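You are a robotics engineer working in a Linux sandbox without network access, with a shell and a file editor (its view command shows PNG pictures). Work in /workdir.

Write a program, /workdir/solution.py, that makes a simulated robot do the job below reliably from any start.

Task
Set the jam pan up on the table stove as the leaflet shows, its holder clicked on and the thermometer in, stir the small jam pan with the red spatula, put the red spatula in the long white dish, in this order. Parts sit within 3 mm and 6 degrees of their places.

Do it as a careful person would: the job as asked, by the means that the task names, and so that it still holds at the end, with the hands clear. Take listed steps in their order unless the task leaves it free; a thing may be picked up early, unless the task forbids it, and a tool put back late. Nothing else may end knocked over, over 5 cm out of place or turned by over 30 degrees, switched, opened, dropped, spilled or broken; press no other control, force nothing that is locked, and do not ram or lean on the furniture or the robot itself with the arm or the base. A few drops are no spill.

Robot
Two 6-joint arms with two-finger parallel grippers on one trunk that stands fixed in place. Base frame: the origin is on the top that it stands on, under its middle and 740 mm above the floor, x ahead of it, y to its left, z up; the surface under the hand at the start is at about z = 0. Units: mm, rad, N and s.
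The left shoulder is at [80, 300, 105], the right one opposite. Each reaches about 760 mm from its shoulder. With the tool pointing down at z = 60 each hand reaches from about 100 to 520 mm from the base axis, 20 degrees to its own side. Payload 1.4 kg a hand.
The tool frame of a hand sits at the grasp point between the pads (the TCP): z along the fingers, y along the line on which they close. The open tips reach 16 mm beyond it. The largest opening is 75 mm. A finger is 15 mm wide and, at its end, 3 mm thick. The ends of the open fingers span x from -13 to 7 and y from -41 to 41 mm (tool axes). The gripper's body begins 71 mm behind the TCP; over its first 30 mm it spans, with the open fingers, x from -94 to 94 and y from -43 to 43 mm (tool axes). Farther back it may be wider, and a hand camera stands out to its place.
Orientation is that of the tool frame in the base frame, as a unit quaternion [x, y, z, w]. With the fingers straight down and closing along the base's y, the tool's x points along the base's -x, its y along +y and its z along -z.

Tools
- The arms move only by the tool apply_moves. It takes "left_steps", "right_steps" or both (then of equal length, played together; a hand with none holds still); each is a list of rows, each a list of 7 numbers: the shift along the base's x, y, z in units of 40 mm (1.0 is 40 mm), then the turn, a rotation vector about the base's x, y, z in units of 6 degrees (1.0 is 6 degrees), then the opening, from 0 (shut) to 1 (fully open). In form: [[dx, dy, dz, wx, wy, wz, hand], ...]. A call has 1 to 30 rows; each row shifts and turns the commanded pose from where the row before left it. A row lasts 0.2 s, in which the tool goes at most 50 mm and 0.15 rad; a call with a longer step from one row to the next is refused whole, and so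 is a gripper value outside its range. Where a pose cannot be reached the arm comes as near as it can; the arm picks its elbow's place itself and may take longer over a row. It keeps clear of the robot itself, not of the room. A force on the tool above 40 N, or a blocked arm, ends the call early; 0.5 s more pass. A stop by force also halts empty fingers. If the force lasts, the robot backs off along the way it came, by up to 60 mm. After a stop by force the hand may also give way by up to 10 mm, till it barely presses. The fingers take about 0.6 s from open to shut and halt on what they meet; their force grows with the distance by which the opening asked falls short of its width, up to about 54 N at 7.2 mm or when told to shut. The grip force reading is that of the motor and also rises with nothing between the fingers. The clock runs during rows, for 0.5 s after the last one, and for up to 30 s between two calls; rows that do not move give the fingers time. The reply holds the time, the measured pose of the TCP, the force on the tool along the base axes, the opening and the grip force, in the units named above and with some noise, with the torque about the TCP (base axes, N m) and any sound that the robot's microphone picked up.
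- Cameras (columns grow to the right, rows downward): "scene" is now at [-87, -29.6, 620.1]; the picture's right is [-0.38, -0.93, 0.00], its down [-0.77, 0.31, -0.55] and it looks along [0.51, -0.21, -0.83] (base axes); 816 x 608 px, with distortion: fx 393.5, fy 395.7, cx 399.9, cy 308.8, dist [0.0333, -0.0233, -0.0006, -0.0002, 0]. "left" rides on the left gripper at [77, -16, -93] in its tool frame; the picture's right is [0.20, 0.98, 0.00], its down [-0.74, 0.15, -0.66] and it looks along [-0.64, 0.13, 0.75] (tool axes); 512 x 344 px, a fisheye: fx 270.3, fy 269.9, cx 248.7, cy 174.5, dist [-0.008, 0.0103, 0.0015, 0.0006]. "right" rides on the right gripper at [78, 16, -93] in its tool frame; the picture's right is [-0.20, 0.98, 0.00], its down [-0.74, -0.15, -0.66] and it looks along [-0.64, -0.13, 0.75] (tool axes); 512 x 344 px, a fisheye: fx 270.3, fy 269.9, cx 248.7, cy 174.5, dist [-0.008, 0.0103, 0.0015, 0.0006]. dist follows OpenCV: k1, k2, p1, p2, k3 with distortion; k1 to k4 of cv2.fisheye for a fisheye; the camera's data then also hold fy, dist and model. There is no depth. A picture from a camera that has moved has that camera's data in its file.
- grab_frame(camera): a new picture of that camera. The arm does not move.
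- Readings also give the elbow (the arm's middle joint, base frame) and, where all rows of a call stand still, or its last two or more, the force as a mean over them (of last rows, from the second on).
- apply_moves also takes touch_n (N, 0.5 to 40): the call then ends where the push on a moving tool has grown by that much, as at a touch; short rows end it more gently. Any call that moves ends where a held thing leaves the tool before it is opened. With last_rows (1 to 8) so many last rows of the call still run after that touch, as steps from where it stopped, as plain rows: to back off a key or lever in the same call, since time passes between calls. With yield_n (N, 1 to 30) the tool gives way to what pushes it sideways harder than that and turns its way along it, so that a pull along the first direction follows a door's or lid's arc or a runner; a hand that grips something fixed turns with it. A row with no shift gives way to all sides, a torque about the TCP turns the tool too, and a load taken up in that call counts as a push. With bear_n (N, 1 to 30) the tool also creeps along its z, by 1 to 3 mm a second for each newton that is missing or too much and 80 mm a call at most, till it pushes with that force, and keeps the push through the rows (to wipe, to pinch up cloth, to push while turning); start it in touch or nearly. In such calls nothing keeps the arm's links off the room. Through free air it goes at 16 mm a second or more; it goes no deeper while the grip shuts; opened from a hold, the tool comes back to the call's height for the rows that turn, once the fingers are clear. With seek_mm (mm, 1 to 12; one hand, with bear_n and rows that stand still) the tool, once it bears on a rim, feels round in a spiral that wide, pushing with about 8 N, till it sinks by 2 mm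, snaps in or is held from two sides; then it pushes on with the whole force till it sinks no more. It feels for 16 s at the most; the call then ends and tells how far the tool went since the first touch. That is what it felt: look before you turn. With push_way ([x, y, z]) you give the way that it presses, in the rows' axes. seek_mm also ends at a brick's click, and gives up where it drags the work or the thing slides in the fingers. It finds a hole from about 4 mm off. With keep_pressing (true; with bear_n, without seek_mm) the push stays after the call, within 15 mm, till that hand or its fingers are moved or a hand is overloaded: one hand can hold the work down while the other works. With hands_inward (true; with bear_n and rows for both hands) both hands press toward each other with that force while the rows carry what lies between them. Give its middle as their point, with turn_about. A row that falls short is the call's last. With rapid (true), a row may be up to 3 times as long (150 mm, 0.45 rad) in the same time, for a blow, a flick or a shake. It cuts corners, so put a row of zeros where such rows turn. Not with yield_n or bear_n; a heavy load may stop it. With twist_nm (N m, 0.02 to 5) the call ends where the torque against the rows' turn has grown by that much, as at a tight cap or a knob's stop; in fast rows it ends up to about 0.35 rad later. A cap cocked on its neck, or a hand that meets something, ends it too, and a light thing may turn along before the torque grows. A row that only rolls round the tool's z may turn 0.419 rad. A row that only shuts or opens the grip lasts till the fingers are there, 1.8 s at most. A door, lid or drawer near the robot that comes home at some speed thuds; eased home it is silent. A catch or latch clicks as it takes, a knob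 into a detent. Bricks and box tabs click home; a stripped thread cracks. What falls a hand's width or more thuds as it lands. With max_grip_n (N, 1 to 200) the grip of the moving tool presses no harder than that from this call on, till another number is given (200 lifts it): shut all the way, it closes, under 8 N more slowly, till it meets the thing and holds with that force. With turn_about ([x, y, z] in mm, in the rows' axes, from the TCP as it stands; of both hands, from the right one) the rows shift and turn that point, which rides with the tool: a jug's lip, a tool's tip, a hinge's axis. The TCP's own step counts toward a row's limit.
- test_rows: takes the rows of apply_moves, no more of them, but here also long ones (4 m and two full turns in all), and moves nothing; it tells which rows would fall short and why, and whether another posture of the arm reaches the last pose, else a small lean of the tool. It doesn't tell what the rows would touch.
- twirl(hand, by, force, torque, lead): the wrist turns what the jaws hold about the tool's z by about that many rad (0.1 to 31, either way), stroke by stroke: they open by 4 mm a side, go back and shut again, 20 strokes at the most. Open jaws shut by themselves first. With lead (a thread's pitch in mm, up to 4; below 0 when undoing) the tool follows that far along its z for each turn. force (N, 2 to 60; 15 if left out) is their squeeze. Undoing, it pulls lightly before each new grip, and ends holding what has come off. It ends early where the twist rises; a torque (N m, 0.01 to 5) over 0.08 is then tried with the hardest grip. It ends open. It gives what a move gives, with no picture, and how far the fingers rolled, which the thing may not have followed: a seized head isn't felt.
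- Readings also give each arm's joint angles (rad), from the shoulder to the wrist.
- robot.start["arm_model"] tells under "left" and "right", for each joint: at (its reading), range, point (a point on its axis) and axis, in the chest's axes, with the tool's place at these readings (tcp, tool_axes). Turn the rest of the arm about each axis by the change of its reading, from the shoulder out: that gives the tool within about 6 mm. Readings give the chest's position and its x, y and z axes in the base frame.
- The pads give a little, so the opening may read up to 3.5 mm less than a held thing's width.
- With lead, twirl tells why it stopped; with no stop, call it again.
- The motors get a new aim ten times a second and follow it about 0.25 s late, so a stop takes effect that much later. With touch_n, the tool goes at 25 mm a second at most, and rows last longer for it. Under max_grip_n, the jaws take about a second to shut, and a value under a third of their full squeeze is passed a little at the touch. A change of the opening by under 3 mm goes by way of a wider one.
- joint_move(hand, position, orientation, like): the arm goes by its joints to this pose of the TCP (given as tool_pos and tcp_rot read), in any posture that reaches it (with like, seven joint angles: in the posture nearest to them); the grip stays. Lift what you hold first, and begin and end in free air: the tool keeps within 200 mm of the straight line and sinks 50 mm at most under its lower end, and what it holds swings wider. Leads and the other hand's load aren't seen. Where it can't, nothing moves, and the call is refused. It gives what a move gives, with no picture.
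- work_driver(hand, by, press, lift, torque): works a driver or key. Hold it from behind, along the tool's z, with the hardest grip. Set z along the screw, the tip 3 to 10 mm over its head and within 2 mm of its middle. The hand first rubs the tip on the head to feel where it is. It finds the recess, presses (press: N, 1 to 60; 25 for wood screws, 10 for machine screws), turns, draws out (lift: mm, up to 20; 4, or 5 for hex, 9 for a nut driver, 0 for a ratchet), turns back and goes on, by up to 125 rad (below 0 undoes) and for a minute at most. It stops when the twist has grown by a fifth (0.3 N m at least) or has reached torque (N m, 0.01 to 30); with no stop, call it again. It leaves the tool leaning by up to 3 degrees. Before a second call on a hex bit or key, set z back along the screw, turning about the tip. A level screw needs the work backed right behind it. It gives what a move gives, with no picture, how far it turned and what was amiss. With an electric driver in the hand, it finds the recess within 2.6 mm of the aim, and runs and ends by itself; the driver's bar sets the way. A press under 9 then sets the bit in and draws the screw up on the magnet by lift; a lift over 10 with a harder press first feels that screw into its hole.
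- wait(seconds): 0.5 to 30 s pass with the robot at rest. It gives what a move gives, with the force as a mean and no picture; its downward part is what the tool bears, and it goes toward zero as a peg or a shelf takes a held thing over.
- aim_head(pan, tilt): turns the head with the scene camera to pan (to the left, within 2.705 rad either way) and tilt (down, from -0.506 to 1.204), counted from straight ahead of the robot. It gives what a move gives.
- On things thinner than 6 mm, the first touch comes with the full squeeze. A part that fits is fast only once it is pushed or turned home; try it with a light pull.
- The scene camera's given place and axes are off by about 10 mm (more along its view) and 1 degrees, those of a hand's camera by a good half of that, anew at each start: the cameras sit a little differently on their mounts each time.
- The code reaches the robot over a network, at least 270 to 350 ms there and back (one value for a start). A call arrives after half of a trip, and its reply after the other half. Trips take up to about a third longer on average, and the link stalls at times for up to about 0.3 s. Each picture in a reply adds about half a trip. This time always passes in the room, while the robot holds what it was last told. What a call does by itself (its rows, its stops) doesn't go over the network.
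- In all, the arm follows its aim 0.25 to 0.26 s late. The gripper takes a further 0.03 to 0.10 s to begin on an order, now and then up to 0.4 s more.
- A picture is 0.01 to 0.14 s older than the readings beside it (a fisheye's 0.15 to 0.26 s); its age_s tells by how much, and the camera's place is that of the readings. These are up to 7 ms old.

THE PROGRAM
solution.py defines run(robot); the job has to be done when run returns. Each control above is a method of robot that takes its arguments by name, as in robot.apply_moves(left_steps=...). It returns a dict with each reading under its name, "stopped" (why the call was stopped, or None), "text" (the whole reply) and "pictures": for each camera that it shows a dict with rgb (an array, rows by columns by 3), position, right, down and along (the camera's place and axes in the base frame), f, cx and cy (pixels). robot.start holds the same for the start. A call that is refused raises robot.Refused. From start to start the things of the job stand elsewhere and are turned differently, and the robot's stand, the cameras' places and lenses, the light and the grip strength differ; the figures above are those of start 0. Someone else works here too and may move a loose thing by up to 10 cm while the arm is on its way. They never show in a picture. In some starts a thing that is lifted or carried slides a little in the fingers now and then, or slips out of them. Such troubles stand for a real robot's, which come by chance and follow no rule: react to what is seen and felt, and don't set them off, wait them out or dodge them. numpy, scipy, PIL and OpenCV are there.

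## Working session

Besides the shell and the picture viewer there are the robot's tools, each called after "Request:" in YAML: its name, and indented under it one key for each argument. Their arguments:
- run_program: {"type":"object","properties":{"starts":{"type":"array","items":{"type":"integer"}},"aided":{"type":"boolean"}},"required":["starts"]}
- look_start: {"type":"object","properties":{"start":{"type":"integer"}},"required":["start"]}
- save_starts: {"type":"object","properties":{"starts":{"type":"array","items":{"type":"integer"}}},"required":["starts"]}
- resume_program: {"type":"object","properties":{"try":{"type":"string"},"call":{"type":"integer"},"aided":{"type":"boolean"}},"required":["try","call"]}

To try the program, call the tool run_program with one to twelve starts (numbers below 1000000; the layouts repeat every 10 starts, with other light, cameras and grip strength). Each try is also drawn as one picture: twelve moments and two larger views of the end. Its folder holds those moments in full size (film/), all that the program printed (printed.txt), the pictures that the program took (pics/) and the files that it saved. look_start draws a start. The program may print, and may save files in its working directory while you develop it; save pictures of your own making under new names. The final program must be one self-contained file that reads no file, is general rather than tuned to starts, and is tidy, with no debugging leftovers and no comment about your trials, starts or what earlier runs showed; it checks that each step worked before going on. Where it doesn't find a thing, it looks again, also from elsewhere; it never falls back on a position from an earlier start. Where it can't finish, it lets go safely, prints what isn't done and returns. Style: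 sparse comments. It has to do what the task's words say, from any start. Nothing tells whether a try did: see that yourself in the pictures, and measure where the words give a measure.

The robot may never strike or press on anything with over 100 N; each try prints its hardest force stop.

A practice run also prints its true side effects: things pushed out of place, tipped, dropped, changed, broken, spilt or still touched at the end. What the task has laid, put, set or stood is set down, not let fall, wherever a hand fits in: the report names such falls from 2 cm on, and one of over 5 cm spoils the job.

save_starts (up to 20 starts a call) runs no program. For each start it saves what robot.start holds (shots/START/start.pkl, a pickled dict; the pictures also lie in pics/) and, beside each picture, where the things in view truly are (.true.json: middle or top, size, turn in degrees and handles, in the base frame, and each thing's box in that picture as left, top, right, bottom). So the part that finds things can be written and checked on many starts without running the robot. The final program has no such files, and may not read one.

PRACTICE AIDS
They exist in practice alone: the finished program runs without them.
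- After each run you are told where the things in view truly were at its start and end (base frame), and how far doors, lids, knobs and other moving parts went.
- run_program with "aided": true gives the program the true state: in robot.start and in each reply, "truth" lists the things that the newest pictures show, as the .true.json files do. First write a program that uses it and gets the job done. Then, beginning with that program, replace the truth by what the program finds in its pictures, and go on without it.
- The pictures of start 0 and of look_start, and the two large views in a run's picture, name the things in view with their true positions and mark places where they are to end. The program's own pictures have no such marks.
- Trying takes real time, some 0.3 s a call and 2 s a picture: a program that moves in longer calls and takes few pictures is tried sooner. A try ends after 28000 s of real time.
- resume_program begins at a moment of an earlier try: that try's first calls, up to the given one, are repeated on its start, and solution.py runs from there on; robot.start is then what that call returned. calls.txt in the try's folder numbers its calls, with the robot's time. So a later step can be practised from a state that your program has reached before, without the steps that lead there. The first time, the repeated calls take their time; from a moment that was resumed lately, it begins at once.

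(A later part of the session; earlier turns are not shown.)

```bash
cd /workdir && cat dev/o1 | tail -60 && ls runs 2>/dev/null | tail -5; ls
```

```text
019_start20 47s
019_start22 47s
019_start25 57s
019_start28 53s
019_start31 65s
019_start34 70s crown MISSING
020_start40 60s
020_start41 57s
021_start53
021_start57
021_start59
021_start66
022_start34561
dev
pics
runs
shots
solution.py
src
start0
tmp
```

```bash
cd /workdir && cat src/p7_job.py
```

```text
# The job

CAMERAS = ("scene", *SIDE)
LANDMARKS = ("stove", "support", "pan")
SURVEY = np.radians([(-20, -18, 98, 80, 95, 20), (5, -10, 90, 80, 90, 0), (30, -18, 98, 80, 85, -20)])
# base: what a place is on; heights: the stages in which a thing goes down into it, the last one beyond it;
# aim: how near it has to be before that; play: how far aside and how much higher it may come to rest;
# stride: how far aside the next try is aimed where it doesn't go in.
Seat = namedtuple("Seat", "base poses heights aim play stride", defaults=[1.2])
GROPING = np.array([(0, 0), (1, 0), (-1, 0), (0, 0.7), (0, -0.7), (2, 0), (-2, 0)])
SEATS = {
    "crown": Seat("stove", lifted(PLATE), (21, -2), 0.9, (3, 4)),
    "lid": Seat("crown", shift(z=10.2) @ turn(UP, circle(24)), (11, -1.5), 0.9, (2.6, 4.5)),
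    "support": Seat("stove", shift(z=PLATE) @ turn(UP, circle(4) + PI / 4), (8, -2), 0.9, (1.5, 3.5)),
    "pan": Seat("stove", lifted(PLATE + 36.1), (10, -3), 0.9, (1.2, 3.5)),
    "holder": Seat("pan", shift(0, 67.8) @ lifted(59), (20, 7, -2), 0.8, (4, 7), 1.7),
    "thermometer": Seat("holder", shift(0, -6.35, -54.7) @ turn(UP, circle(2)), (90, 68, -1), 1.1, (5, 5), 3.5)}
UPRIGHT = shift(0, -2, 10) @ turn(UP, np.radians([*range(-30, 31, 10), *range(150, 211, 10)]))
ROUND = shift(31 * np.cos(circle(24)), 31 * np.sin(circle(24)))
LAID = np.array([turn(UP, way) @ turn(X_AXIS, (pitch - 90) * DEG) @ turn(UP, face + roll * DEG) @ shift(z=-125)
                 for way, pitch, face, roll in product((PI / 2, -PI / 2), (2, 4), (0, PI), range(-30, 31, 10))])
LAID_HEIGHTS = DISH_FLOOR + 1.5 - xf(LAID, MESH["spatula"].corners)[..., 2].min(1)
LAID = shift(z=LAID_HEIGHTS) @ LAID


class Cook:
    def __init__(self, robot):
        self.robot, self.world = robot, World(robot.start)
        self.planner = Planner(self.world)
        self.arms = {hand: Arm(robot, self.world, hand) for hand in SIDE}

    def picture(self, camera):
        return self.robot.grab_frame(camera=camera)["pictures"][camera]

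    def snap(self, camera):
        return self.world.shot(camera, self.picture(camera))

    def look(self, cameras, names):
        """Measures things in new pictures; gives those that were seen."""
        return {name for camera in cameras for name in self.world.observe(self.snap(camera), names)}

    def travel(self, hand, q):
        self.arms[hand].follow(self.planner.route(hand, q), 0.45 if "pan" in self.world.riders(hand) else 1)

    def approach(self, hand, T):
        """Brings a hand to a pose; the other one makes room."""
        world, planner, other = self.world, self.planner, OTHER[hand]
        q = planner.within_limits(hand, world.reach(hand, T)[0])
        way = np.linspace(world.posture(hand), q, 7)[1:]
        if not world.riders(other) and planner.freedom(other, way)(world.posture(other)[None])[0] < 25:
            self.travel(other, planner.refuge(other, way))
        self.travel(hand, q)

    def watch(self, hand, point, distance=170, across=np.zeros(3)):
        """Turns an empty hand's camera on a point, if there is a way to do so."""
        if not self.world.riders(hand):
            self.arms[hand].jaws = 75
            for room in (24, 35, 50):
                try:
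                    route = self.planner.route(hand, self.planner.lookout(hand, point, across, distance, room))
                except Trouble:
                    continue
                return self.arms[hand].follow(route)

    def sides(self, hand, point, distance, across=np.zeros(3), count=2):
        """Shows a point to a hand's camera from one side after another."""
        for _ in range(count):
            self.watch(hand, point, distance, across)
            yield hand
            across = unit((point - self.world[hand + " camera"][:3, 3]) * [1, 1, 0])

    def survey(self):
        world, views = self.world, []
        for hand, arm in self.arms.items():
            arm.glide(shift(z=25) @ world[hand], free=False)
        for posture in SURVEY:
            for hand in SIDE:
                self.travel(hand, posture)
            views += [(camera, self.picture(camera), dict(world.q)) for camera in CAMERAS]
        for camera in CAMERAS:
            pictures = [picture for source, picture, _ in views if source == camera]
            world.gains[camera] = white_balance(pictures)
            if camera in SIDE:
                world.find_mount(camera, pictures)
        shots = [world.shot(*view) for view in views]
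        for name in list(MESH)[:5]:
            locate(world, shots[::3], name)
        for shot in shots:
            world.observe(world.recall(shot))
        for name in MESH:
            if name not in world.local:
                locate(world, shots, name)
        review(world, shots, MESH)
        self.planner.map_room()
        for name in MESH:
            if name not in world.local:
                self.search(name)

    def search(self, name):
        """Looks for a thing near where it was last and at first, then from other places and everywhere."""
        world, shots, former, spots, hunches = self.world, [], {}, [], []
        if name in self.planner.first:
            former[name] = world[name]
            spots = [xf(T, MESH[name].middle)[0] * [1, 1, 0] for T in (world[name], self.planner.first[name])]
            if name in SEATS and apart(world[name], self.place(name), MESH[name].skin) < 150:
                hunches.append(self.place(name))
            if name in GRIPS:
                world.drop(name)
        for near, aside in [*product(2 * spots, [0]), *product([None], (550, 300, 50, 450, 650, 150))]:
            for hand in SIDE:
                point = [380, aside * SIDE[hand], 0] if near is None else near
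                self.watch(hand, point + RANDOM.normal([0, 0, 50], 20), 220)
            shots = shots[-3:] + [self.snap(camera) for camera in CAMERAS]
            if locate(world, shots, name, near, hunches):
                review(world, shots, [name], former)
                return self.planner.map_room()
        raise Trouble(f"the {name} is nowhere to be seen")

    def recover(self, trouble):
        """Gets the hands free after a mishap, and finds what has gone astray."""
        world = self.world
        lost = {trouble.name} if isinstance(trouble, Lost) else set()
        self.planner.meetings.clear()
        self.planner.variety += 0.7
        for hand, arm in self.arms.items():
            for name in world.riders(hand)[:1]:
                arm.grip(0, GRIPS[name].force)
                if world.opening[hand] < EMPTY:
                    world.drop(name)
                    self.release(hand, GRIPS[name].opening)
                    lost.add(name)
                elif name in lost:
                    world.loosen(name, 6, 12)
                    self.look([hand, "scene", OTHER[hand]], [name])
                    lost.remove(name)
        for name in lost:
            if world.parent[name]:
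                self.search("stove")
                if name in self.inspect(name):
                    continue
            self.search(name)

    def persist(self, step):
        self.planner.variety = 0.0
        for attempt in range(6):
            try:
                if attempt:
                    self.recover(last)
                return step()
            except Exception as trouble:
                last = trouble
        raise last

    def steer(self, hand, target, look, points, tolerance, weights=(1, 1, 1)):
        """Moves and looks by turns till points on the tool are where a target pose has them."""
        def error():
            return apart(self.world[hand], target(), points, weights)

        for attempt in range(5):
            for trial in range(4):
                if error() > 4:
                    self.arms[hand].glide(target())
                elif error() > tolerance * (0.85 + 0.15 * (attempt + trial)):
                    self.arms[hand].nudge(target())
            look()
            if error() < tolerance * (1.25 + 0.2 * attempt):
                return
        raise Trouble(f"the {hand} hand does not settle")

    def sight(self, names, cameras, helpers=()):
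        """Looks with some cameras, and with the others too till all named things have been seen."""
        missing = set(names) - self.look(cameras, [*names, *helpers])
        for camera in CAMERAS:
            if missing and camera not in cameras:
                missing -= self.look([camera], [*names, *helpers])
        if missing:
            raise Lost(min(missing, key=names.index))

    def take(self, name, hand, k):
        world, arm, grip = self.world, self.arms[hand], GRIPS[name]
        giver, tips = world.holder_of(name), np.array([(0, -20, 12), (0, 20, 12)])

        def look():
            before = target(0)()
            self.sight([name], [hand])
            if apart(before, target(0)(), tips) > 12:
                arm.glide(world[hand] @ BACK_OFF)
                raise Trouble(f"the {name} has moved between the fingers")

        def target(back):
            return lambda: world[name] @ grip.grasps[k] @ shift(z=-back)

        arm.jaws = min(grip.widths[k] + 22, 75)
        self.approach(hand, target(55)())
        self.sight([name], [hand])
        if apart(world[hand], target(55)(), tips) > 30:
            return
        self.steer(hand, target(25), look, tips, 2.5)
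        self.steer(hand, target(0), look, tips, 1.2)
        arm.grip(0, grip.force)
        if abs(world.opening[hand] + 0.5 - grip.widths[k]) > 4.5 or world.opening[hand] < EMPTY:
            self.release(hand, grip.opening)
            raise Lost(name)
        world.attach(name, hand, 1.5, 2)
        world.fallen.discard(name)
        if giver:
            self.release(giver)
        else:
            lifts = lifted(*range(30, 130, 10))
            room = self.planner.clearance(xf_balls(lifts @ world[name], dots(MESH[name].skin)), world.riders(hand))
            arm.bearing = grip.weight
            arm.glide(lifts[np.argmax(room > 8)] @ world[hand], 0.3)
        world.loosen(name, 1, 2)
        self.sight([name], [hand])

    def release(self, hand, opening=None):
        arm = self.arms[hand]
        arm.bearing = 0
        arm.grip(opening or min(self.world.opening[hand] + 20, 75))
        ways = lifted(0, 0, 30, 45) @ self.world[hand] @ lifted(-45, -32, -20, 0)
        arm.glide(ways[np.argmax(self.world.reach(hand, ways)[1] > -0.03)])

    def put(self, name, hand, seat, k):
        """Sets a held thing down at a place on a base; where it doesn't go in, lifts it and aims anew."""
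        world, arm, other, base, place = self.world, self.arms[hand], OTHER[hand], seat.base, seat.poses[k]
        heights = xf(place, MESH[name].skin)[:, 2]
        foot = MESH[name].skin[heights < heights.min() + 12]
        watched = base and name in ("pan", "holder", "thermometer")

        def look(wanted=()):
            if base == "dish":
                self.sight([base], [hand])
            else:
                world.loosen(name, 0.2, 0.2)
                self.sight([*wanted, base or name], SIDE if watched else [hand], [name, *LANDMARKS] if base else [])

        def target(height):
            return shift(*drift + offset, height) @ world[base] @ place @ inv(world.local[name])

        drift, offset, rise, misses = np.zeros(2), np.zeros(2), seat.heights[0], 0
        self.approach(hand, target(rise + 15))
        world.clicked &= name != "holder"
        world.loosen(name, 1, 1)
        if watched:
            self.look(["scene"], [name, base, *LANDMARKS])
            for _ in self.sides(other, world.middle(base) + 25 * UP, 150 + 0.8 * MESH[base].radius, world[base][:3, 0]):
                look([name])
        else:
            look([name])
        u, v = unit((world[base] @ place - world[(other if watched else hand) + " camera"])[:2, 3])
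        for attempt in range(len(GROPING)):
            offset = seat.stride * GROPING[misses] @ [[u, v], [-v, u]]
            self.steer(hand, partial(target, rise), look, xf(world.local[name], foot), seat.aim, (1, 1, 0.4))
            for height in seat.heights[1:]:
                arm.glide(target(height), 0.25, False)
                world.loosen(name, 0.5, 0.5)
                look()
                error = self.misfit(name, world[base] @ place)
                blocked = error[2] > (height + 4.5 if height > 0 else seat.play[1])
                if blocked:
                    break
            if name == "holder" and world.clicked or not blocked and norm(error[:2] - offset) < seat.play[0] * (1 + 0.2 * attempt):
                break
            if blocked:
                misses += 1
            else:
                drift -= 0.4 * error[:2].clip(-2, 2)
            arm.glide(shift(z=rise - error[2]) @ world[hand], 0.3, False)
        else:
            raise Trouble(f"the {name} does not go down into its place")
        if base == "pan":
            self.click(arm, target(seat.heights[-1]))
        world.attach(name, base, 0.7, 1)
        self.release(hand)
        look([name])

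    def click(self, arm, T):
        """Presses harder and harder till the holder snaps on, and a little inward, so that the pan doesn't tip."""
        world, start = self.world, self.world[arm.hand]
        inward, lean = -world["pan"][:2, 1], np.zeros(2)
        for newtons in (5, 8, 10, 12, 14, 16, 18, 21, 24):
            if not world.clicked:
                arm.bearing = -newtons
                arm.glide(shift(*lean + 0.12 * newtons * inward) @ T, free=False)
                lean += 0.7 * (start - world[arm.hand])[:2, 3]
        arm.bearing = -2
        arm.glide(shift(z=-2) @ start, free=False)
        if not world.clicked:
            arm.bearing = 0
            arm.glide(shift(z=20) @ start, free=False)
            raise Trouble("the holder does not click on")

    def place(self, name):
        """The nearest of the poses in which a part sits right."""
        world, seat = self.world, SEATS[name]
        return min(world[seat.base] @ seat.poses, key=lambda T: norm(T - world[name]))

    def misfit(self, name, place):
        """How far a thing's middle is from that of its place, and how it is turned against it, in the base's axes."""
        return np.r_[self.world.middle(name) - xf(place, MESH[name].middle)[0], six(self.world[name] @ inv(place))[3:]]

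    def seated(self, name, leeway=0.0):
        """Whether a part is in its place; one that lies flat there is known to have the place's height."""
        world, seat = self.world, SEATS[name]
        if world.parent[name] != seat.base or name == "holder" and not world.clicked:
            return False
        error = self.misfit(name, self.place(name))
        if seat.base in ("pan", "holder"):
            return norm(error[:3]) < (6.5 if name == "thermometer" else 4.5) + leeway and norm(error[3:]) < 6 * DEG
        if abs(error[2]) > 3.5 or norm(error[3:5]) * MESH[name].radius > 3:
            return False
        world.correct(seat.base, name, inv(world[seat.base]) @ self.place(name), np.diag([0, 0, 5, 1e5, 1e5, 0]))
        error = self.misfit(name, self.place(name))
        return norm(error[:2]) < (1.8 if name == "pan" else 2.5) + leeway and (name == "lid" or abs(error[5]) < 4 * DEG)

    def inspect(self, name):
        """Measures a seated part from several sides; gives the things that were seen."""
        world, seen = self.world, set()
        spot, distance = world.middle(name) + 15 * UP, 130 + 1.3 * MESH[name].radius
        hands = sorted((hand for hand in SIDE if not world.riders(hand)), key=lambda hand: -SIDE[hand] * spot[1])
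        names = [name, SEATS[name].base, *LANDMARKS, *world.riders(name)]
        world.loosen(name, 1, 1)
        for hand, count in zip(hands, (2, 1)):
            seen |= self.look(self.sides(hand, spot, distance, count=count), names)
        return seen | self.look(["scene"], names)

    def bring(self, name, goal, afterwards=None):
        """Takes a thing and changes grasps till a goal is in reach; gives the hand and the goal's index."""
        for _ in range(12):
            kind, hand, k, place = self.planner.plan(name, goal(), afterwards)
            if kind == "finish":
                return hand, k
            if kind == "take":
                self.take(name, hand, k)
            elif kind == "rest":
                self.put(name, hand, Seat(None, [place], (12, -3), 4, (10, 12)), 0)
            else:
                self.approach(hand, place @ inv(self.world.local[name]))
                self.take(name, OTHER[hand], k)
        raise Trouble(f"the {name} does not come into the right grasp")

    def fit(self, name):
        world, seat = self.world, SEATS[name]
        if not self.seated(name):
            hand, k = self.bring(name, lambda: Places(world[seat.base] @ seat.poses, 0, lifted(0, seat.heights[0] + 10)))
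            self.put(name, hand, seat, k)
        if not self.seated(name) and name not in self.inspect(name):
            raise Lost(name)
        if not self.seated(name):
            raise Trouble(f"the {name} does not sit right")

    def check_pan(self, leeway=0.0):
        self.inspect("pan")
        if not self.seated("pan", leeway):
            self.fit("pan")
            self.inspect("pan")
            self.fit("pan")
        if not self.world.clicked:
            self.fit("holder")

    def in_dish(self):
        return Places(self.world["dish"] @ LAID, 0.15 * (LAID_HEIGHTS - 10), lifted(0, 30))

    def stir(self):
        world, skin = self.world, MESH["spatula"].skin
        costs, sweep = 6 * UPRIGHT[:, 0, 1] ** 2, np.r_[ROUND[::3], lifted(90)]
        hand, k = self.bring("spatula", lambda: Places(world["pan"] @ UPRIGHT, costs, sweep), self.in_dish())
        arm = self.arms[hand]

        def tool(offset):
            return world["pan"] @ offset @ UPRIGHT[k] @ inv(world.local["spatula"])

        def look():
            self.sight(["spatula", "pan"], [OTHER[hand], "scene"], ["stove"])

        self.approach(hand, tool(shift(z=90)))
        world.loosen("spatula", 1, 1)
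        for _ in self.sides(OTHER[hand], world.middle("pan") + 100 * UP, 220, world["spatula"][:3, :2] @ [0.7, 0.7]):
            look()
        self.steer(hand, lambda: tool(shift(z=70)), look, xf(world.local["spatula"], skin[skin[:, 2] < 10]), 3)
        ring = self.planner.within_limits(hand, world.reach(hand, tool(ROUND))[0])
        arm.glide(tool(shift()), free=False)
        arm.follow(np.tile(ring, (5, 1)), 0.3, False)
        arm.glide(tool(shift()), free=False)
        arm.glide(tool(shift(z=90)))
        cameras = chain(["scene"], self.sides(OTHER[hand], world.middle("pan"), 220, count=3))
        if not any(jam_is_plain(world, self.snap(camera)) for camera in cameras):
            raise Trouble("the sugar is not stirred in")

    def lay(self):
        world = self.world
        if not self.lies_in_dish():
            hand, k = self.bring("spatula", self.in_dish)
            self.put("spatula", hand, Seat("dish", LAID, (18, 0), 3, (8, 10)), k)
        blade = xf(world["spatula"], 40 * UP)[0]
        hand = min(SIDE, key=lambda hand: norm(world[hand][:3, 3] - blade))
        if all(red_in_dish(world, self.snap(camera)) < 1700 for camera in self.sides(hand, blade, 200, count=4)):
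            world.drop("spatula")
            raise Lost("spatula")

    def lies_in_dish(self):
        ends = xf(inv(self.world["dish"]) @ self.world["spatula"], MESH["spatula"].middle * [[0.1], [1.9]])
        return not self.world.holder_of("spatula") and (np.abs(ends) < [140, 40, 45]).all()

    def withdraw(self):
        for hand in SIDE:
            self.travel(hand, self.planner.refuge(hand))

    def let_go(self, hand):
        """Sets down what a hand holds: at a free place or where it lay at first, else on what is under it."""
        world, planner = self.world, self.planner
        name = world.riders(hand)[0]
        places = Places(np.r_[[planner.first[name]], planner.table_stops(name).poses], 0, lifted(0, 30))
        costs = planner.grasp_costs(hand, name, places, inv(world.local[name])[None])
        if np.isfinite(costs.min()):
            with suppress(Trouble):
                self.put(name, hand, Seat(None, places.poses, (20, -2), 3, (20, 20)), costs.argmin())
        if world.riders(hand):
            steps = lifted(*range(0, -400, -4))
            room = planner.clearance(xf_balls(steps @ world[hand], planner.carried(hand)), world.riders(hand))
            self.arms[hand].glide(steps[np.argmax(room < 3)] @ world[hand], free=False)
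            world.attach(name, None, 3, 3)
            self.release(hand)


def run(robot):
    cook = Cook(robot)
    steps = [("find the parts", cook.survey), *((f"seat the {name}", partial(cook.fit, name)) for name in SEATS),
             ("stir the jam", cook.stir), ("put the spatula in the dish", cook.lay),
             ("check the end state", partial(cook.check_pan, 1.2)), ("take the hands away", cook.withdraw)]
    steps.insert(6, ("check the pan's place", cook.check_pan))
    for i, (_, step) in enumerate(steps):
        try:
            cook.persist(step)
        except Exception as trouble:
            for hand in SIDE:
                if cook.world.riders(hand):
                    with suppress(Trouble):
                        cook.let_go(hand)
            print(f"Stopped because {trouble}. Not done: {', '.join(words for words, _ in steps[i:])}.")
            return
    print("Done: the stove is set up, the jam is stirred and the spatula lies in the dish.")
```

```bash
cd /workdir && cat src/p5_plan.py src/p6_move.py
```

```text
# Planning

class Trouble(Exception):
    """Something did not go as planned."""


class Lost(Trouble):
    def __init__(self, name):
        super().__init__(f"the {name} is not where it was")
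        self.name = name


def block(x0, x1, y0, y1, z0, z1):
    def distance(P):
        d = np.maximum([x0, y0, z0] - P, P - [x1, y1, z1])
        return norm(d.clip(0), axis=-1) + np.minimum(d.max(-1), 0)
    return distance


def tube(r0, r1, z0, z1):
    section = block(r0 or -r1, r1, -999, 999, z0, z1)
    return lambda P: section(np.stack([np.hypot(P[..., 0], P[..., 1]), 0 * P[..., 1], P[..., 2]], -1))


def around(count, solid):
    return [lambda P, R=R: solid(P @ R) for R in rot(np.outer(circle(count), UP))]


SOLIDS = {
    "stove": [block(-121, 121, -121, 121, 0, PLATE), block(59, 86, -132, -120, 16, 42), tube(0, 10, 0, 65),
              block(-3, 3, -28, -22, 0, 72)],
    "crown": [tube(0, 28, 0, 16)], "lid": [tube(0, 27, 0, 16)],
    "support": [tube(81, 88, 0, 8), *around(4, block(36, 87, -3, 3, 29, 35)), *around(4, block(81, 87, -3, 3, 0, 43))],
    "pan": [tube(73, 77, 0, 75), tube(0, 75, 0, 40), *around(2, block(75, 110, -33, 33, 63, 72)),
            block(-16, 16, 76, 82, 53, 74)],
    "holder": [block(-18, 18, -14, 2, 0, 28), block(-9, 9, 2, 14, 2, 32)],
    "thermometer": [block(-14, 14, -5, 5, 0, 205)],
    "spatula": [block(-26, 26, -3, 3, 0, 75), block(-9, 9, -4, 4, 75, 250)],
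    "dish": [block(-145, 145, -45, 45, 0, DISH_FLOOR), *around(2, block(-145, 145, 41, 45, 0, 15)),
             *around(2, block(138, 145, -45, 45, 0, 15))]}


def gap_to(name, P):
    return np.min([solid(P) for solid in SOLIDS[name]], 0)


Grip = namedtuple("Grip", "grasps costs widths final opening force weight")
Places = namedtuple("Places", "poses costs sweep slant", defaults=[0.55])
BACK_OFF = shift(z=-45)
Pinch = namedtuple("Pinch", "spots tilts depths width aside final", defaults=[0, True])


def make_grip(name, force, weight, *kinds):
    """Tool poses on a thing. Each kind has spots (y along the closing line, z toward the upright hand),
    tilts in degrees, depths of the fingertips below the spot, the width between the fingers, how far aside they go,
    and whether it serves for fitting the thing or only for turning it over."""
    grasps, costs, widths, final = map(np.array, zip(*[
        (spot @ turn(UP, flip) @ shift(kind.aside) @ turn(Y_AXIS, PI - tilt) @ shift(depth / 7, 0, depth - 15),
         1.5 * np.sin(tilt) ** 2 + 2 * (depth != kind.depths[0]) + rank, kind.width, kind.final)
        for rank, kind in enumerate(Pinch(*kind) for kind in kinds)
        for spot, flip, tilt, depth in product(kind.spots, circle(2), np.radians(kind.tilts), kind.depths)]))
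    palm = xf_balls(grasps, np.r_[palm_balls("left"), palm_balls("right")])
    free = (gap_to(name, palm[..., :3]) - palm[..., 3]).min(1) > 4
    return Grip(grasps[free], costs[free], widths[free], final[free], min(widths.max() + 20, 75), force, weight)


ACROSS, FLAT = turn(UP, PI / 2), turn(Y_AXIS, PI / 2)
GRIPS = {name: make_grip(name, *rest) for name, *rest in (
    ("crown", 30, 2.4, (turn(UP, np.radians(range(30, 151, 15))) @ shift(z=10), [-15, 0, 15, 28], [6], 57.6)),
    ("lid", 25, 0.9, (turn(UP, circle(12)[:6]) @ shift(z=12), [0, 14, 26], [3.5], 52.8)),
    ("support", 200, 2.6, (turn(UP, circle(4)) @ shift(54, 0, 32), [-15, 0, 15, 30], [13], 5.8)),
    ("pan", 200, 6.2, (turn(UP, np.radians([-38, 38, *range(135, 226, 15)])) @ shift(0, 76, 62) @ turn(X_AXIS, -2 * DEG),
                     [0, 10, 20, 30], [15], 3.1)),
    ("holder", 200, 0, ([shift(0, -5.5, 24) @ ACROSS], range(-20, 51, 10), [4], 35.8),
     ([shift(z=25)], [10, 20, 30], [3], 27.7, -8),
     ([shift(0, -6, 14) @ ACROSS], range(0, 360, 15), [2], 35.8, 0, False),
     (shift([-14, 14], -7, 14) @ turn(X_AXIS, PI / 2), range(-100, 101, 20), [4], 27.8, 0, False)),
    ("thermometer", 25, 0.5, (shift(z=[75, 120, 187]) @ ACROSS @ FLAT, range(0, 360, 10), [10, 3], 28.7),
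     (shift(z=[120, 160, 187]) @ FLAT, range(0, 360, 10), [14], 9.5)),
    ("spatula", 200, 0.4, (shift(z=[130, 230]) @ ACROSS @ FLAT, range(0, 360, 15), [10, 3], 19.6),
     (shift(z=[130, 230]) @ FLAT, range(0, 360, 15), [14], 8.6)))}


def lifted(*heights):
    return shift(z=np.array(heights, float))


class Planner:
    """Knows what is in the way, and chooses grasps, routes and lookouts."""

    def __init__(self, world):
        self.world, self.first, self.meetings, self.variety = world, {}, {}, 0.0
        self.unknown = np.ones(TABLE.shape[:2], np.uint8)
        self.height, self.room = np.full(TABLE.shape[:2], 115.0), [tube(0, 45, 0, 900)]

    def cells(self, P):
        return np.clip((P[:, :2] - TABLE[0, 0]) / GRAIN, 0, np.array(TABLE.shape[:2]) - 1).astype(np.int32)

    def footprint(self, name):
        return cv2.convexHull(self.cells(xf(self.world[name], MESH[name].skin))[:, ::-1].copy())

    def map_room(self):
        """Takes all that lies away from the job's things for clutter, and what lies beyond them for walls."""
        world, spots = self.world, []
        for name in world.things():
            self.first.setdefault(name, world[name])
            spots.append(xf(world[name], MESH[name].skin))
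            cv2.fillConvexPoly(self.unknown, self.footprint(name), 0)
        spots, dish = np.concatenate(spots), np.full(3, np.inf)
        self.unknown[TABLE[..., 0] < spots[:, 0].min() + 30] = 0
        self.height = np.clip(1.6 * (GRAIN * cv2.distanceTransform(self.unknown, cv2.DIST_L2, 3) - 25), BOARD, 115)
        if "dish" in world.local:
            dish = world.middle("dish")
            cv2.fillConvexPoly(self.height, self.footprint("dish"), 0)
        for name in world.fallen:
            floor = float(np.clip(xf(world[name], MESH[name].skin)[:, 2].min() - 2, -2, BOARD))
            cv2.polylines(self.height, [self.footprint(name)], True, floor, 30)
        low, high, far = min(spots[:, 1].min(), -300) - 140, max(spots[:, 1].max(), 300) + 140, spots[:, 0].max()
        self.room[1:] = [lambda P: -block(-165 - 25 * self.variety, far + 100, low, high, -999, 660)(P),
                         lambda P: np.maximum(0.8 * (far - 80 - P[:, 0]) + 0.6 * P[:, 2], 155 - np.abs(P[:, 1] - dish[1]))]

    def clearance(self, balls, without=()):
        """How far sets of balls stay from the room and from the things."""
        P = balls[..., :3].reshape(-1, 3)
        gap = np.min([P[:, 2] - self.height[tuple(self.cells(P).T)]] + [solid(P) for solid in self.room], 0)
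        for name in set(self.world.things()) - set(without):
            T, mesh = self.world[name], MESH[name]
            near = np.flatnonzero(norm(P - xf(T, mesh.middle), axis=1) < mesh.radius + 90)
            if len(near):
                gap[near] = np.minimum(gap[near], gap_to(name, xf(inv(T), P[near])))
        return (gap.reshape(balls.shape[:-1]) - balls[..., 3] * 1.15).min(-1)

    def carried(self, hand):
        """Balls in the tool's frame that cover its fingers and what they hold."""
        world = self.world
        skins = [xf(inv(world[hand]) @ world[name], MESH[name].skin) for name in world.riders(hand)]
        return np.concatenate([finger_balls(world.opening[hand])] + [dots(skin) for skin in skins])

    def freedom(self, hand, other_postures=()):
        """A function that tells how far postures keep an arm and its load from everything else."""
        world, other, carried = self.world, OTHER[hand], self.carried(hand)
        neighbour = np.concatenate(world.balls(other, np.array([world.posture(other), *other_postures]), self.carried(other)))
        foot = np.array([[60, 300 * SIDE[hand], 40, 60]])

        def gaps(q):
            balls = world.balls(hand, q, carried)
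            return np.min([self.clearance(balls[:, 3:], world.riders(hand)), ball_gap(balls, neighbour) - 22,
                           ball_gap(balls[:, 13:], balls[:, :8]) - 8, ball_gap(balls[:, 13:], foot)], 0)
        return gaps

    def within_limits(self, hand, q):
        offset = self.world.values[hand + " joints"]
        return np.clip(q, Q_LOW + offset + 0.04, Q_HIGH + offset - 0.04)

    def route(self, hand, goal):
        """Postures between which an arm can go straight to a goal; a pan stays level."""
        world, start, gaps = self.world, self.world.posture(hand), self.freedom(hand)
        level = world.local["pan"] if "pan" in world.riders(hand) else None
        ends = np.array([start, goal])
        end_gaps, end_spots = gaps(ends), world.tool(hand, ends)[:, :3, 3]

        def risk(q):
            T = world.tool(hand, q)
            wanted = np.minimum(end_gaps - 2 + 0.25 * norm(T[:, None, :3, 3] - end_spots, axis=2), 25).min(1)
            short = wanted - gaps(q)
            if level is not None:
                short = np.maximum(short, 3 * (np.arccos((T @ level)[:, 2, 2].clip(-1, 1)) / DEG - 7))
            return np.where(short > np.maximum(0.7 * wanted, 3), np.inf, short.clip(0) / 30)

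        for count in (0, 40, 150, 400):
            T = world.tool(hand, start + RANDOM.random((count + 1, 1)) * (goal - start))
            offsets = RANDOM.normal(size=(count + 1, 3)) * count ** 0.5 * [6, 6, 4] + [-20, 0, 50]
            if level is None:
                vias = world.reach(hand, pose(p=offsets) @ T)[0] + RANDOM.normal(size=(count + 1, 6)) * count / 1500
            else:
                T = T @ level
                T = pose(p=T[:, :3, 3] + offsets) @ turn(UP, heading(T) + RANDOM.normal(0, 0.2, count + 1))
                vias = world.reach(hand, T @ inv(level))[0]
            vias = self.within_limits(hand, vias)
            nodes = np.r_[ends, vias[np.isfinite(risk(vias))][:count]]
            lengths = norm((nodes[:, None] - nodes) * [1, 1, 1, 0.6, 0.5, 0.4], axis=2) + 0.05
            costs, checked = lengths.copy(), set()
            for _ in range(20 + count):
                totals, before = dijkstra(costs, indices=1, return_predecessors=True)
                if totals[0] > lengths[0, 1] + 0.02 + count / 30:
                    break
                path = [0]
                while path[-1] != 1:
                    path.append(before[path[-1]])
                legs = set(zip(path, path[1:])) - checked
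                if not legs:
                    return nodes[path[1:]]
                for i, j in legs:
                    costs[i, j] = costs[j, i] = lengths[i, j] + risk(
                        np.linspace(nodes[i], nodes[j], int(lengths[i, j] / 0.03) + 2)[1:-1]).sum()
                    checked |= {(i, j), (j, i)}
        raise Trouble(f"the {hand} arm finds no free way")

    def refuge(self, hand, other_postures=()):
        """A folded posture well clear of the things and of the other arm's coming postures."""
        q = self.within_limits(hand, np.radians(RANDOM.normal([-15, -25, 95, 70, 90, 0], [35, 18, 18, 15, 15, 20], (250, 6))))
        gaps = self.freedom(hand, other_postures)(q)
        return q[np.argmin(norm(q - self.world.posture(hand), axis=1) - gaps.clip(None, 45) / 5)]

    def lookout(self, hand, point, across, least, room):
        """A free posture from which the hand's camera sees a point, looking square to the direction across."""
        world, other = self.world, OTHER[hand]
        q = self.within_limits(hand, RANDOM.uniform(Q_LOW, Q_HIGH, (120000, 6)) * [0.65, 1, 1, 1, 1, 1])
        cameras = world.tool(hand, q) @ world.local[hand + " camera"]
        distance, rays = norm(point - cameras[:, :3, 3], axis=1), unit(point - cameras[:, :3, 3])
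        aside = norm((np.einsum("ni,nij->nj", rays, cameras[:, :3, :3]) - [0, -0.27, 0.96]) / [0.5, 0.17, 0.5], axis=1)
        costs = (distance / 100 + 0.3 * norm(q - world.posture(hand), axis=1) + 6 * (rays @ across) ** 2
                 + 4 * (rays[:, 2] + 0.6) ** 2 + aside ** 2)
        best = np.flatnonzero((aside < 1) & (distance > least) & (rays[:, 2] < 0))
        usual, margin = world.reach(hand, world.tool(hand, q[best]))
        best = best[(margin > 0.12) & (norm(usual - q[best], axis=1) < 0.01)]
        best = best[np.argsort(costs[best])]
        gaps, screen = self.freedom(hand), world.balls(other, world.posture(other))
        for k in np.array_split(best, len(best) // 30 + 1):
            sight = dots(np.linspace(point - 60 * rays[k], cameras[k, :3, 3], 12, axis=1))
            clear = np.minimum(ball_gap(sight, screen) - 15, self.clearance(sight, [*world.riders(other), "thermometer"]))
            free = (gaps(q[k]) > room) & (clear > 5)
            if free.any():
                return q[k[free.argmax()]]
        return self.refuge(hand)

    def grasp_costs(self, hand, name, places, grasps):
        """How awkward it is to take or leave a thing at each place with each grasp."""
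        world = self.world
        tools = (places.poses[:, None] @ grasps)[:, :, None]
        q, margin = world.reach(hand, np.concatenate([tools @ BACK_OFF, places.sweep @ tools], 2))
        margin = margin.min(2)
        costs, ok = np.full(margin.shape, np.inf), margin > 0.02 - 0.02 * self.variety
        ok &= np.abs(tools[:, :, 0, 2, 1]) <= places.slant
        balls = world.balls(hand, q[ok], finger_balls(GRIPS[name].opening))[:, :, 3:]
        gap = self.clearance(balls, [name, *world.riders(name)]).min(1)
        gap = np.minimum(gap, ball_gap(balls[:, 0, 10:25], balls[:, 0, :5]) - 8)
        costs[ok] = np.where(gap > -1, 0.12 / margin[ok].clip(0.015) + 5 / (gap.clip(-1) + 2), np.inf)
        return costs + np.reshape(places.costs, (-1, 1))

    def table_stops(self, name):
        """Free places on the boards at which a thing can be set down for a new grasp."""
        if name not in ("pan", "holder", "crown", "support"):
            return Places(np.zeros((0, 4, 4)), 0, lifted(0))
        pan, support, crown = (self.first[other][:3, 3] for other in ("pan", "support", "crown"))
        spots = np.array([pan, 0.75 * pan + 0.25 * support, 0.45 * pan + 0.55 * support, crown]) * [1, 1, 0]
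        poses = np.array([pose(p=spot + BOARD * UP) @ spin @ rest
                          for spot, spin, rest in product(spots, turn(UP, circle(24)), rests(name)[:3])])
        skins = xf_balls(shift(z=15) @ poses, dots(MESH[name].skin))
        return Places(poses[self.clearance(skins, [name]) > 12], 5, lifted(0, 40))

    def handovers(self, name):
        """The cost of passing a thing between each left and each right grasp, and where to do it."""
        if name not in self.meetings:
            count, grip = 400, GRIPS[name]
            poses = pose(Rotation.from_quat(RANDOM.normal(size=(count, 4))).as_matrix(),
                         RANDOM.uniform([220, -130, 180], [450, 130, 400], (count, 3))) @ pose(p=-MESH[name].middle)
            places = Places(poses[self.clearance(xf_balls(poses, dots(MESH[name].skin)), [name]) > 40], 2, lifted(0), 1)
            left, right = (np.float32(self.grasp_costs(hand, name, places, grip.grasps)) for hand in SIDE)
            bodies = [xf_balls(grip.grasps, np.r_[palm_balls(hand), finger_balls(grip.opening)[::3]]) for hand in SIDE]
            gap = np.array([ball_gap(body, bodies[1]) for body in bodies[0]])
            best = np.array([(column[:, None] + right).argmin(0) for column in left.T])
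            costs = np.take_along_axis(left.T, best, 1) + np.take_along_axis(right, best, 0)
            self.meetings[name] = np.where(gap > 25, costs + 40 / gap.clip(25), np.inf), places.poses[best]
        return self.meetings[name]

    def plan(self, name, goal, afterwards=None):
        """The next step that brings a thing to a goal: its kind, the hand, the index of its grasp or place, and the place."""
        world, grip, holder = self.world, GRIPS[name], self.world.holder_of(name)
        grasps, entry, steps = {hand: grip.grasps.copy() for hand in SIDE}, {}, {}
        held = norm((grip.grasps - inv(world.local[name])) * [1, 1, 1, 0.02], axis=(1, 2)).argmin()
        choice = grip.costs + self.variety * RANDOM.random(len(grip.costs))
        for rider in world.riders(name):
            body = xf_balls(inv(world[rider]) @ world[name] @ grip.grasps, np.r_[palm_balls("left"), finger_balls(grip.opening)])
            choice[(gap_to(rider, body[..., :3]) - body[..., 3]).min(1) < 10] = np.inf
        for hand in SIDE:
            entry[hand] = np.full(len(grip.grasps), np.inf)
            if hand == holder:
                entry[hand][held], grasps[hand][held] = 0, inv(world.local[name])
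            elif not holder:
                way = norm(world.reach(hand, world[name] @ grip.grasps @ BACK_OFF)[0] - world.posture(hand), axis=1)
                here = Places(world[name][None], 0, lifted(0, 30))
                entry[hand] = self.grasp_costs(hand, name, here, grip.grasps)[0] + choice + way.clip(0, 0.5)
            steps[hand] = {"finish": np.where(grip.final, self.grasp_costs(hand, name, goal, grasps[hand]), np.inf)}
            if afterwards:
                steps[hand]["finish"] += self.grasp_costs(hand, name, afterwards, grasps[hand]).min(0).clip(0, 15)

        def remaining(hand):
            return np.min([costs.min(0, initial=np.inf) for costs in steps[hand].values()], 0)

        if min((entry[hand] + remaining(hand)).min() for hand in SIDE) > 8:
            stops = self.table_stops(name)
            at_stop = {hand: self.grasp_costs(hand, name, stops, grasps[hand]) for hand in SIDE}
            for _ in range(4):
                onward = {hand: remaining(hand) + choice for hand in SIDE}
                from_stop = np.min([(at_stop[hand] + onward[hand]).min(1) for hand in SIDE], 0)
                for hand in SIDE:
                    steps[hand]["rest"] = at_stop[hand] + from_stop[:, None]
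                    if name in LONG:
                        passing = self.handovers(name)[0]
                        steps[hand]["pass"] = (passing.T if hand == "left" else passing) + onward[OTHER[hand]][:, None]
        hand = min(SIDE, key=lambda hand: (entry[hand] + remaining(hand)).min())
        totals = entry[hand] + remaining(hand)
        if np.isinf(totals.min()):
            raise Trouble(f"no grasp brings the {name} to its place")
        if not holder:
            return "take", hand, totals.argmin(), None
        kind = min(steps[hand], key=lambda kind: steps[hand][kind][:, held].min(initial=np.inf))
        k = steps[hand][kind][:, held].argmin()
        if kind == "pass":
            return kind, hand, k, self.handovers(name)[1][(held, k) if hand == "left" else (k, held)]
        return kind, hand, k, (stops if kind == "rest" else goal).poses[k]


# Moving

FRICTION, FRICTION_PER_LOAD = np.radians([[0.48, 0.45, 0.52, 0.72, 0.82, 0.82], [0, 0.08, 0.08, 0.2, 0, 0]])
STIFFNESS = np.array([80, 75, 100, 9, 10, 10])
# This change of posture hardly moves the tool, so the least noise in the aim shows in it.
STRETCH = np.radians([0, 1, -2, 1, 0, 0])
EMPTY = 1.5
LEAST_STEP = np.radians([0.03, 0.04, 0.04, 0.06, 0.08, 0.15])


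class Arm:
    """One arm. Its joints are soft and sticky, so each is led by learnt shares of offset, friction and load."""

    def __init__(self, robot, world, hand):
        self.robot, self.world, self.hand = robot, world, hand
        self.aim, self.jaws = fk(hand, world.q[hand]), 75.0
        self.lead = np.tile([0.0, 1, 1], (6, 1))
        self.doubt = np.diag(6 * [0.3 * DEG, 0.3, 0.3]) ** 2
        self.bearing = 0.0

    def play(self, aims, **options):
        """Sends a row of aims; tells whether the arm took them all."""
        rows = []
        for T in aims:
            step = np.r_[(T - self.aim)[:3, 3] / 40, six(T @ inv(self.aim))[3:] / (6 * DEG)]
            parts = int(max(norm(step[:3]) / 1.24, norm(step[3:]) / 1.42)) + 1
            rows += [(step / parts).tolist() + [float(self.jaws / 75)]] * parts
            self.aim = T
        for first in range(0, len(rows), 30):
            try:
                reply = self.robot.apply_moves(**{self.hand + "_steps": rows[first:first + 30]}, **options)
            except self.robot.Refused:
                self.reset_aim()
                return False
            self.world.read(reply)
            if reply["stopped"]:
                self.adopt_pose()
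                raise Trouble(f"the {self.hand} arm {reply['stopped']}")
            if "out of reach" in reply["text"]:
                self.reset_aim()
                return False
            if "leant on" in reply["text"] and not options:
                self.reset_aim()
                raise Trouble(f"the {self.hand} arm touches something")
        return True

    def reset_aim(self):
        T = fk(self.hand, self.world.q[self.hand])
        with suppress(self.robot.Refused):
            self.world.read(self.robot.joint_move(hand=self.hand, position=T[:3, 3].tolist(),
                                                  orientation=Rotation.from_matrix(T[:3, :3]).as_quat().tolist()))
        self.adopt_pose()

    def adopt_pose(self):
        self.aim = fk(self.hand, self.world.q[self.hand])
        self.doubt += np.diag(6 * [DEG, 0, 0]) ** 2

    def resistance(self, q, way):
        """For each joint: a unit offset, and the angles lost to friction and to the force on the hand's load."""
        world, riders = self.world, self.world.riders(self.hand)
        at = xf(world.local[riders[0]], MESH[riders[0]].middle)[0] if riders else np.zeros(3)
        load = torques(self.hand, q, [(6, self.bearing, at)])
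        friction = FRICTION + FRICTION_PER_LOAD * np.abs(load + torques(self.hand, q, LINK_WEIGHTS))
        return np.c_[np.ones(6), friction * way, -load / STIFFNESS]

    def follow(self, path, pace=1.0, free=True):
        """Goes through postures and comes to rest on the last; free tells that nothing is touched."""
        world, hand = self.world, self.hand
        path = np.vstack([world.posture(hand), path])
        path = np.concatenate(np.linspace(path[:-1], path[1:], 5, axis=1))
        steps = np.diff(fk(hand, path), axis=0)
        effort = np.r_[0, np.max([norm(steps[:, :3, 3], axis=1) / 44, norm(steps[:, :3, :3], axis=(1, 2)) / 0.19,
                                  np.abs(np.diff(path, axis=0)).max(1) / 0.2], 0).cumsum()] / pace
        calls = int(effort[-1] / 22) + 1
        count = int(effort[-1] / calls + min(effort[-1], 2)) + 1
        speeds = np.minimum(np.arange(1, count + 1), np.arange(count, 0, -1)).clip(0, 3)
        for call in range(calls):
            at = (call + speeds.cumsum() / speeds.sum()) * effort[-1] / calls
            self.drive(np.array([np.interp(at, effort, column) for column in path.T]).T, free)

    def drive(self, postures, free):
        world, hand = self.world, self.hand
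        before, at, way, aims = world.q[hand], world.posture(hand), np.zeros(6), []
        for q in postures:
            going = np.abs(q - at) > LEAST_STEP
            way[going], at[going] = np.sign(q - at)[going], q[going]
            motors = at - world.bend(hand, at - world.bend(hand, at)) + BACKLASH * way
            motors = np.where(way == 0, before, motors)
            terms = self.resistance(q, way)
            aims.append(motors + np.sum(self.lead * terms, 1))
        aims = np.clip(aims + aims[-1:], Q_LOW + 0.005, Q_HIGH - 0.005)
        arrived = self.play(fk(hand, aims))
        if not arrived and np.abs(motors - world.q[hand]).max() > 0.15:
            raise Trouble(f"the {hand} arm falls short of its aim")
        if world.riders(hand) and world.opening[hand] < EMPTY:
            raise Trouble(f"the {hand} hand has lost its load")
        if free and arrived:
            self.learn(motors - world.q[hand], terms, np.abs(motors - before).max())

    def learn(self, shortfall, terms, distance):
        self.doubt += np.diag(6 * [DEG, 1, 0.3]) ** 2 * (0.03 ** 2 + 0.12 ** 2 * min(distance / 0.4, 1))
        moved = terms[:, 1] != 0
        H = (np.eye(6)[:, :, None] * terms).reshape(6, 18)[moved]
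        q = self.world.q[self.hand]
        waver = STRETCH[moved] * 0.4 / max(norm((fk(self.hand, q + STRETCH) - fk(self.hand, q))[:3, 3]), 1.5)
        noise = np.eye(len(H)) * (0.07 * DEG) ** 2 + np.outer(waver, waver)
        gain = self.doubt @ H.T @ np.linalg.inv(H @ self.doubt @ H.T + noise)
        self.lead += (gain @ shortfall[moved].clip(-2 * DEG, 2 * DEG)).reshape(6, 3)
        self.lead[:, 1:] = self.lead[:, 1:].clip(0.4, 2.5)
        self.doubt -= gain @ H @ self.doubt

    def nudge(self, T):
        """Makes a small correction, with a run-up that sets the sticking joints sliding."""
        self.drive(self.world.reach(self.hand, T)[0] - np.outer([0.8, 0.8, 0.8, 0.4, 0], STRETCH), True)

    def glide(self, T, pace=0.4, free=True):
        """Goes to a true tool pose in a straight line."""
        here = self.world[self.hand]
        path, margin = self.world.reach(self.hand, here @ twist(np.linspace(0, six(inv(here) @ T), 7)[1:]))
        if margin.min() < -0.2:
            raise Trouble(f"the {self.hand} arm does not reach")
        self.follow(path, pace, free)

    def grip(self, opening, force=200):
        self.jaws = opening
        self.play([self.aim], max_grip_n=force)
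```

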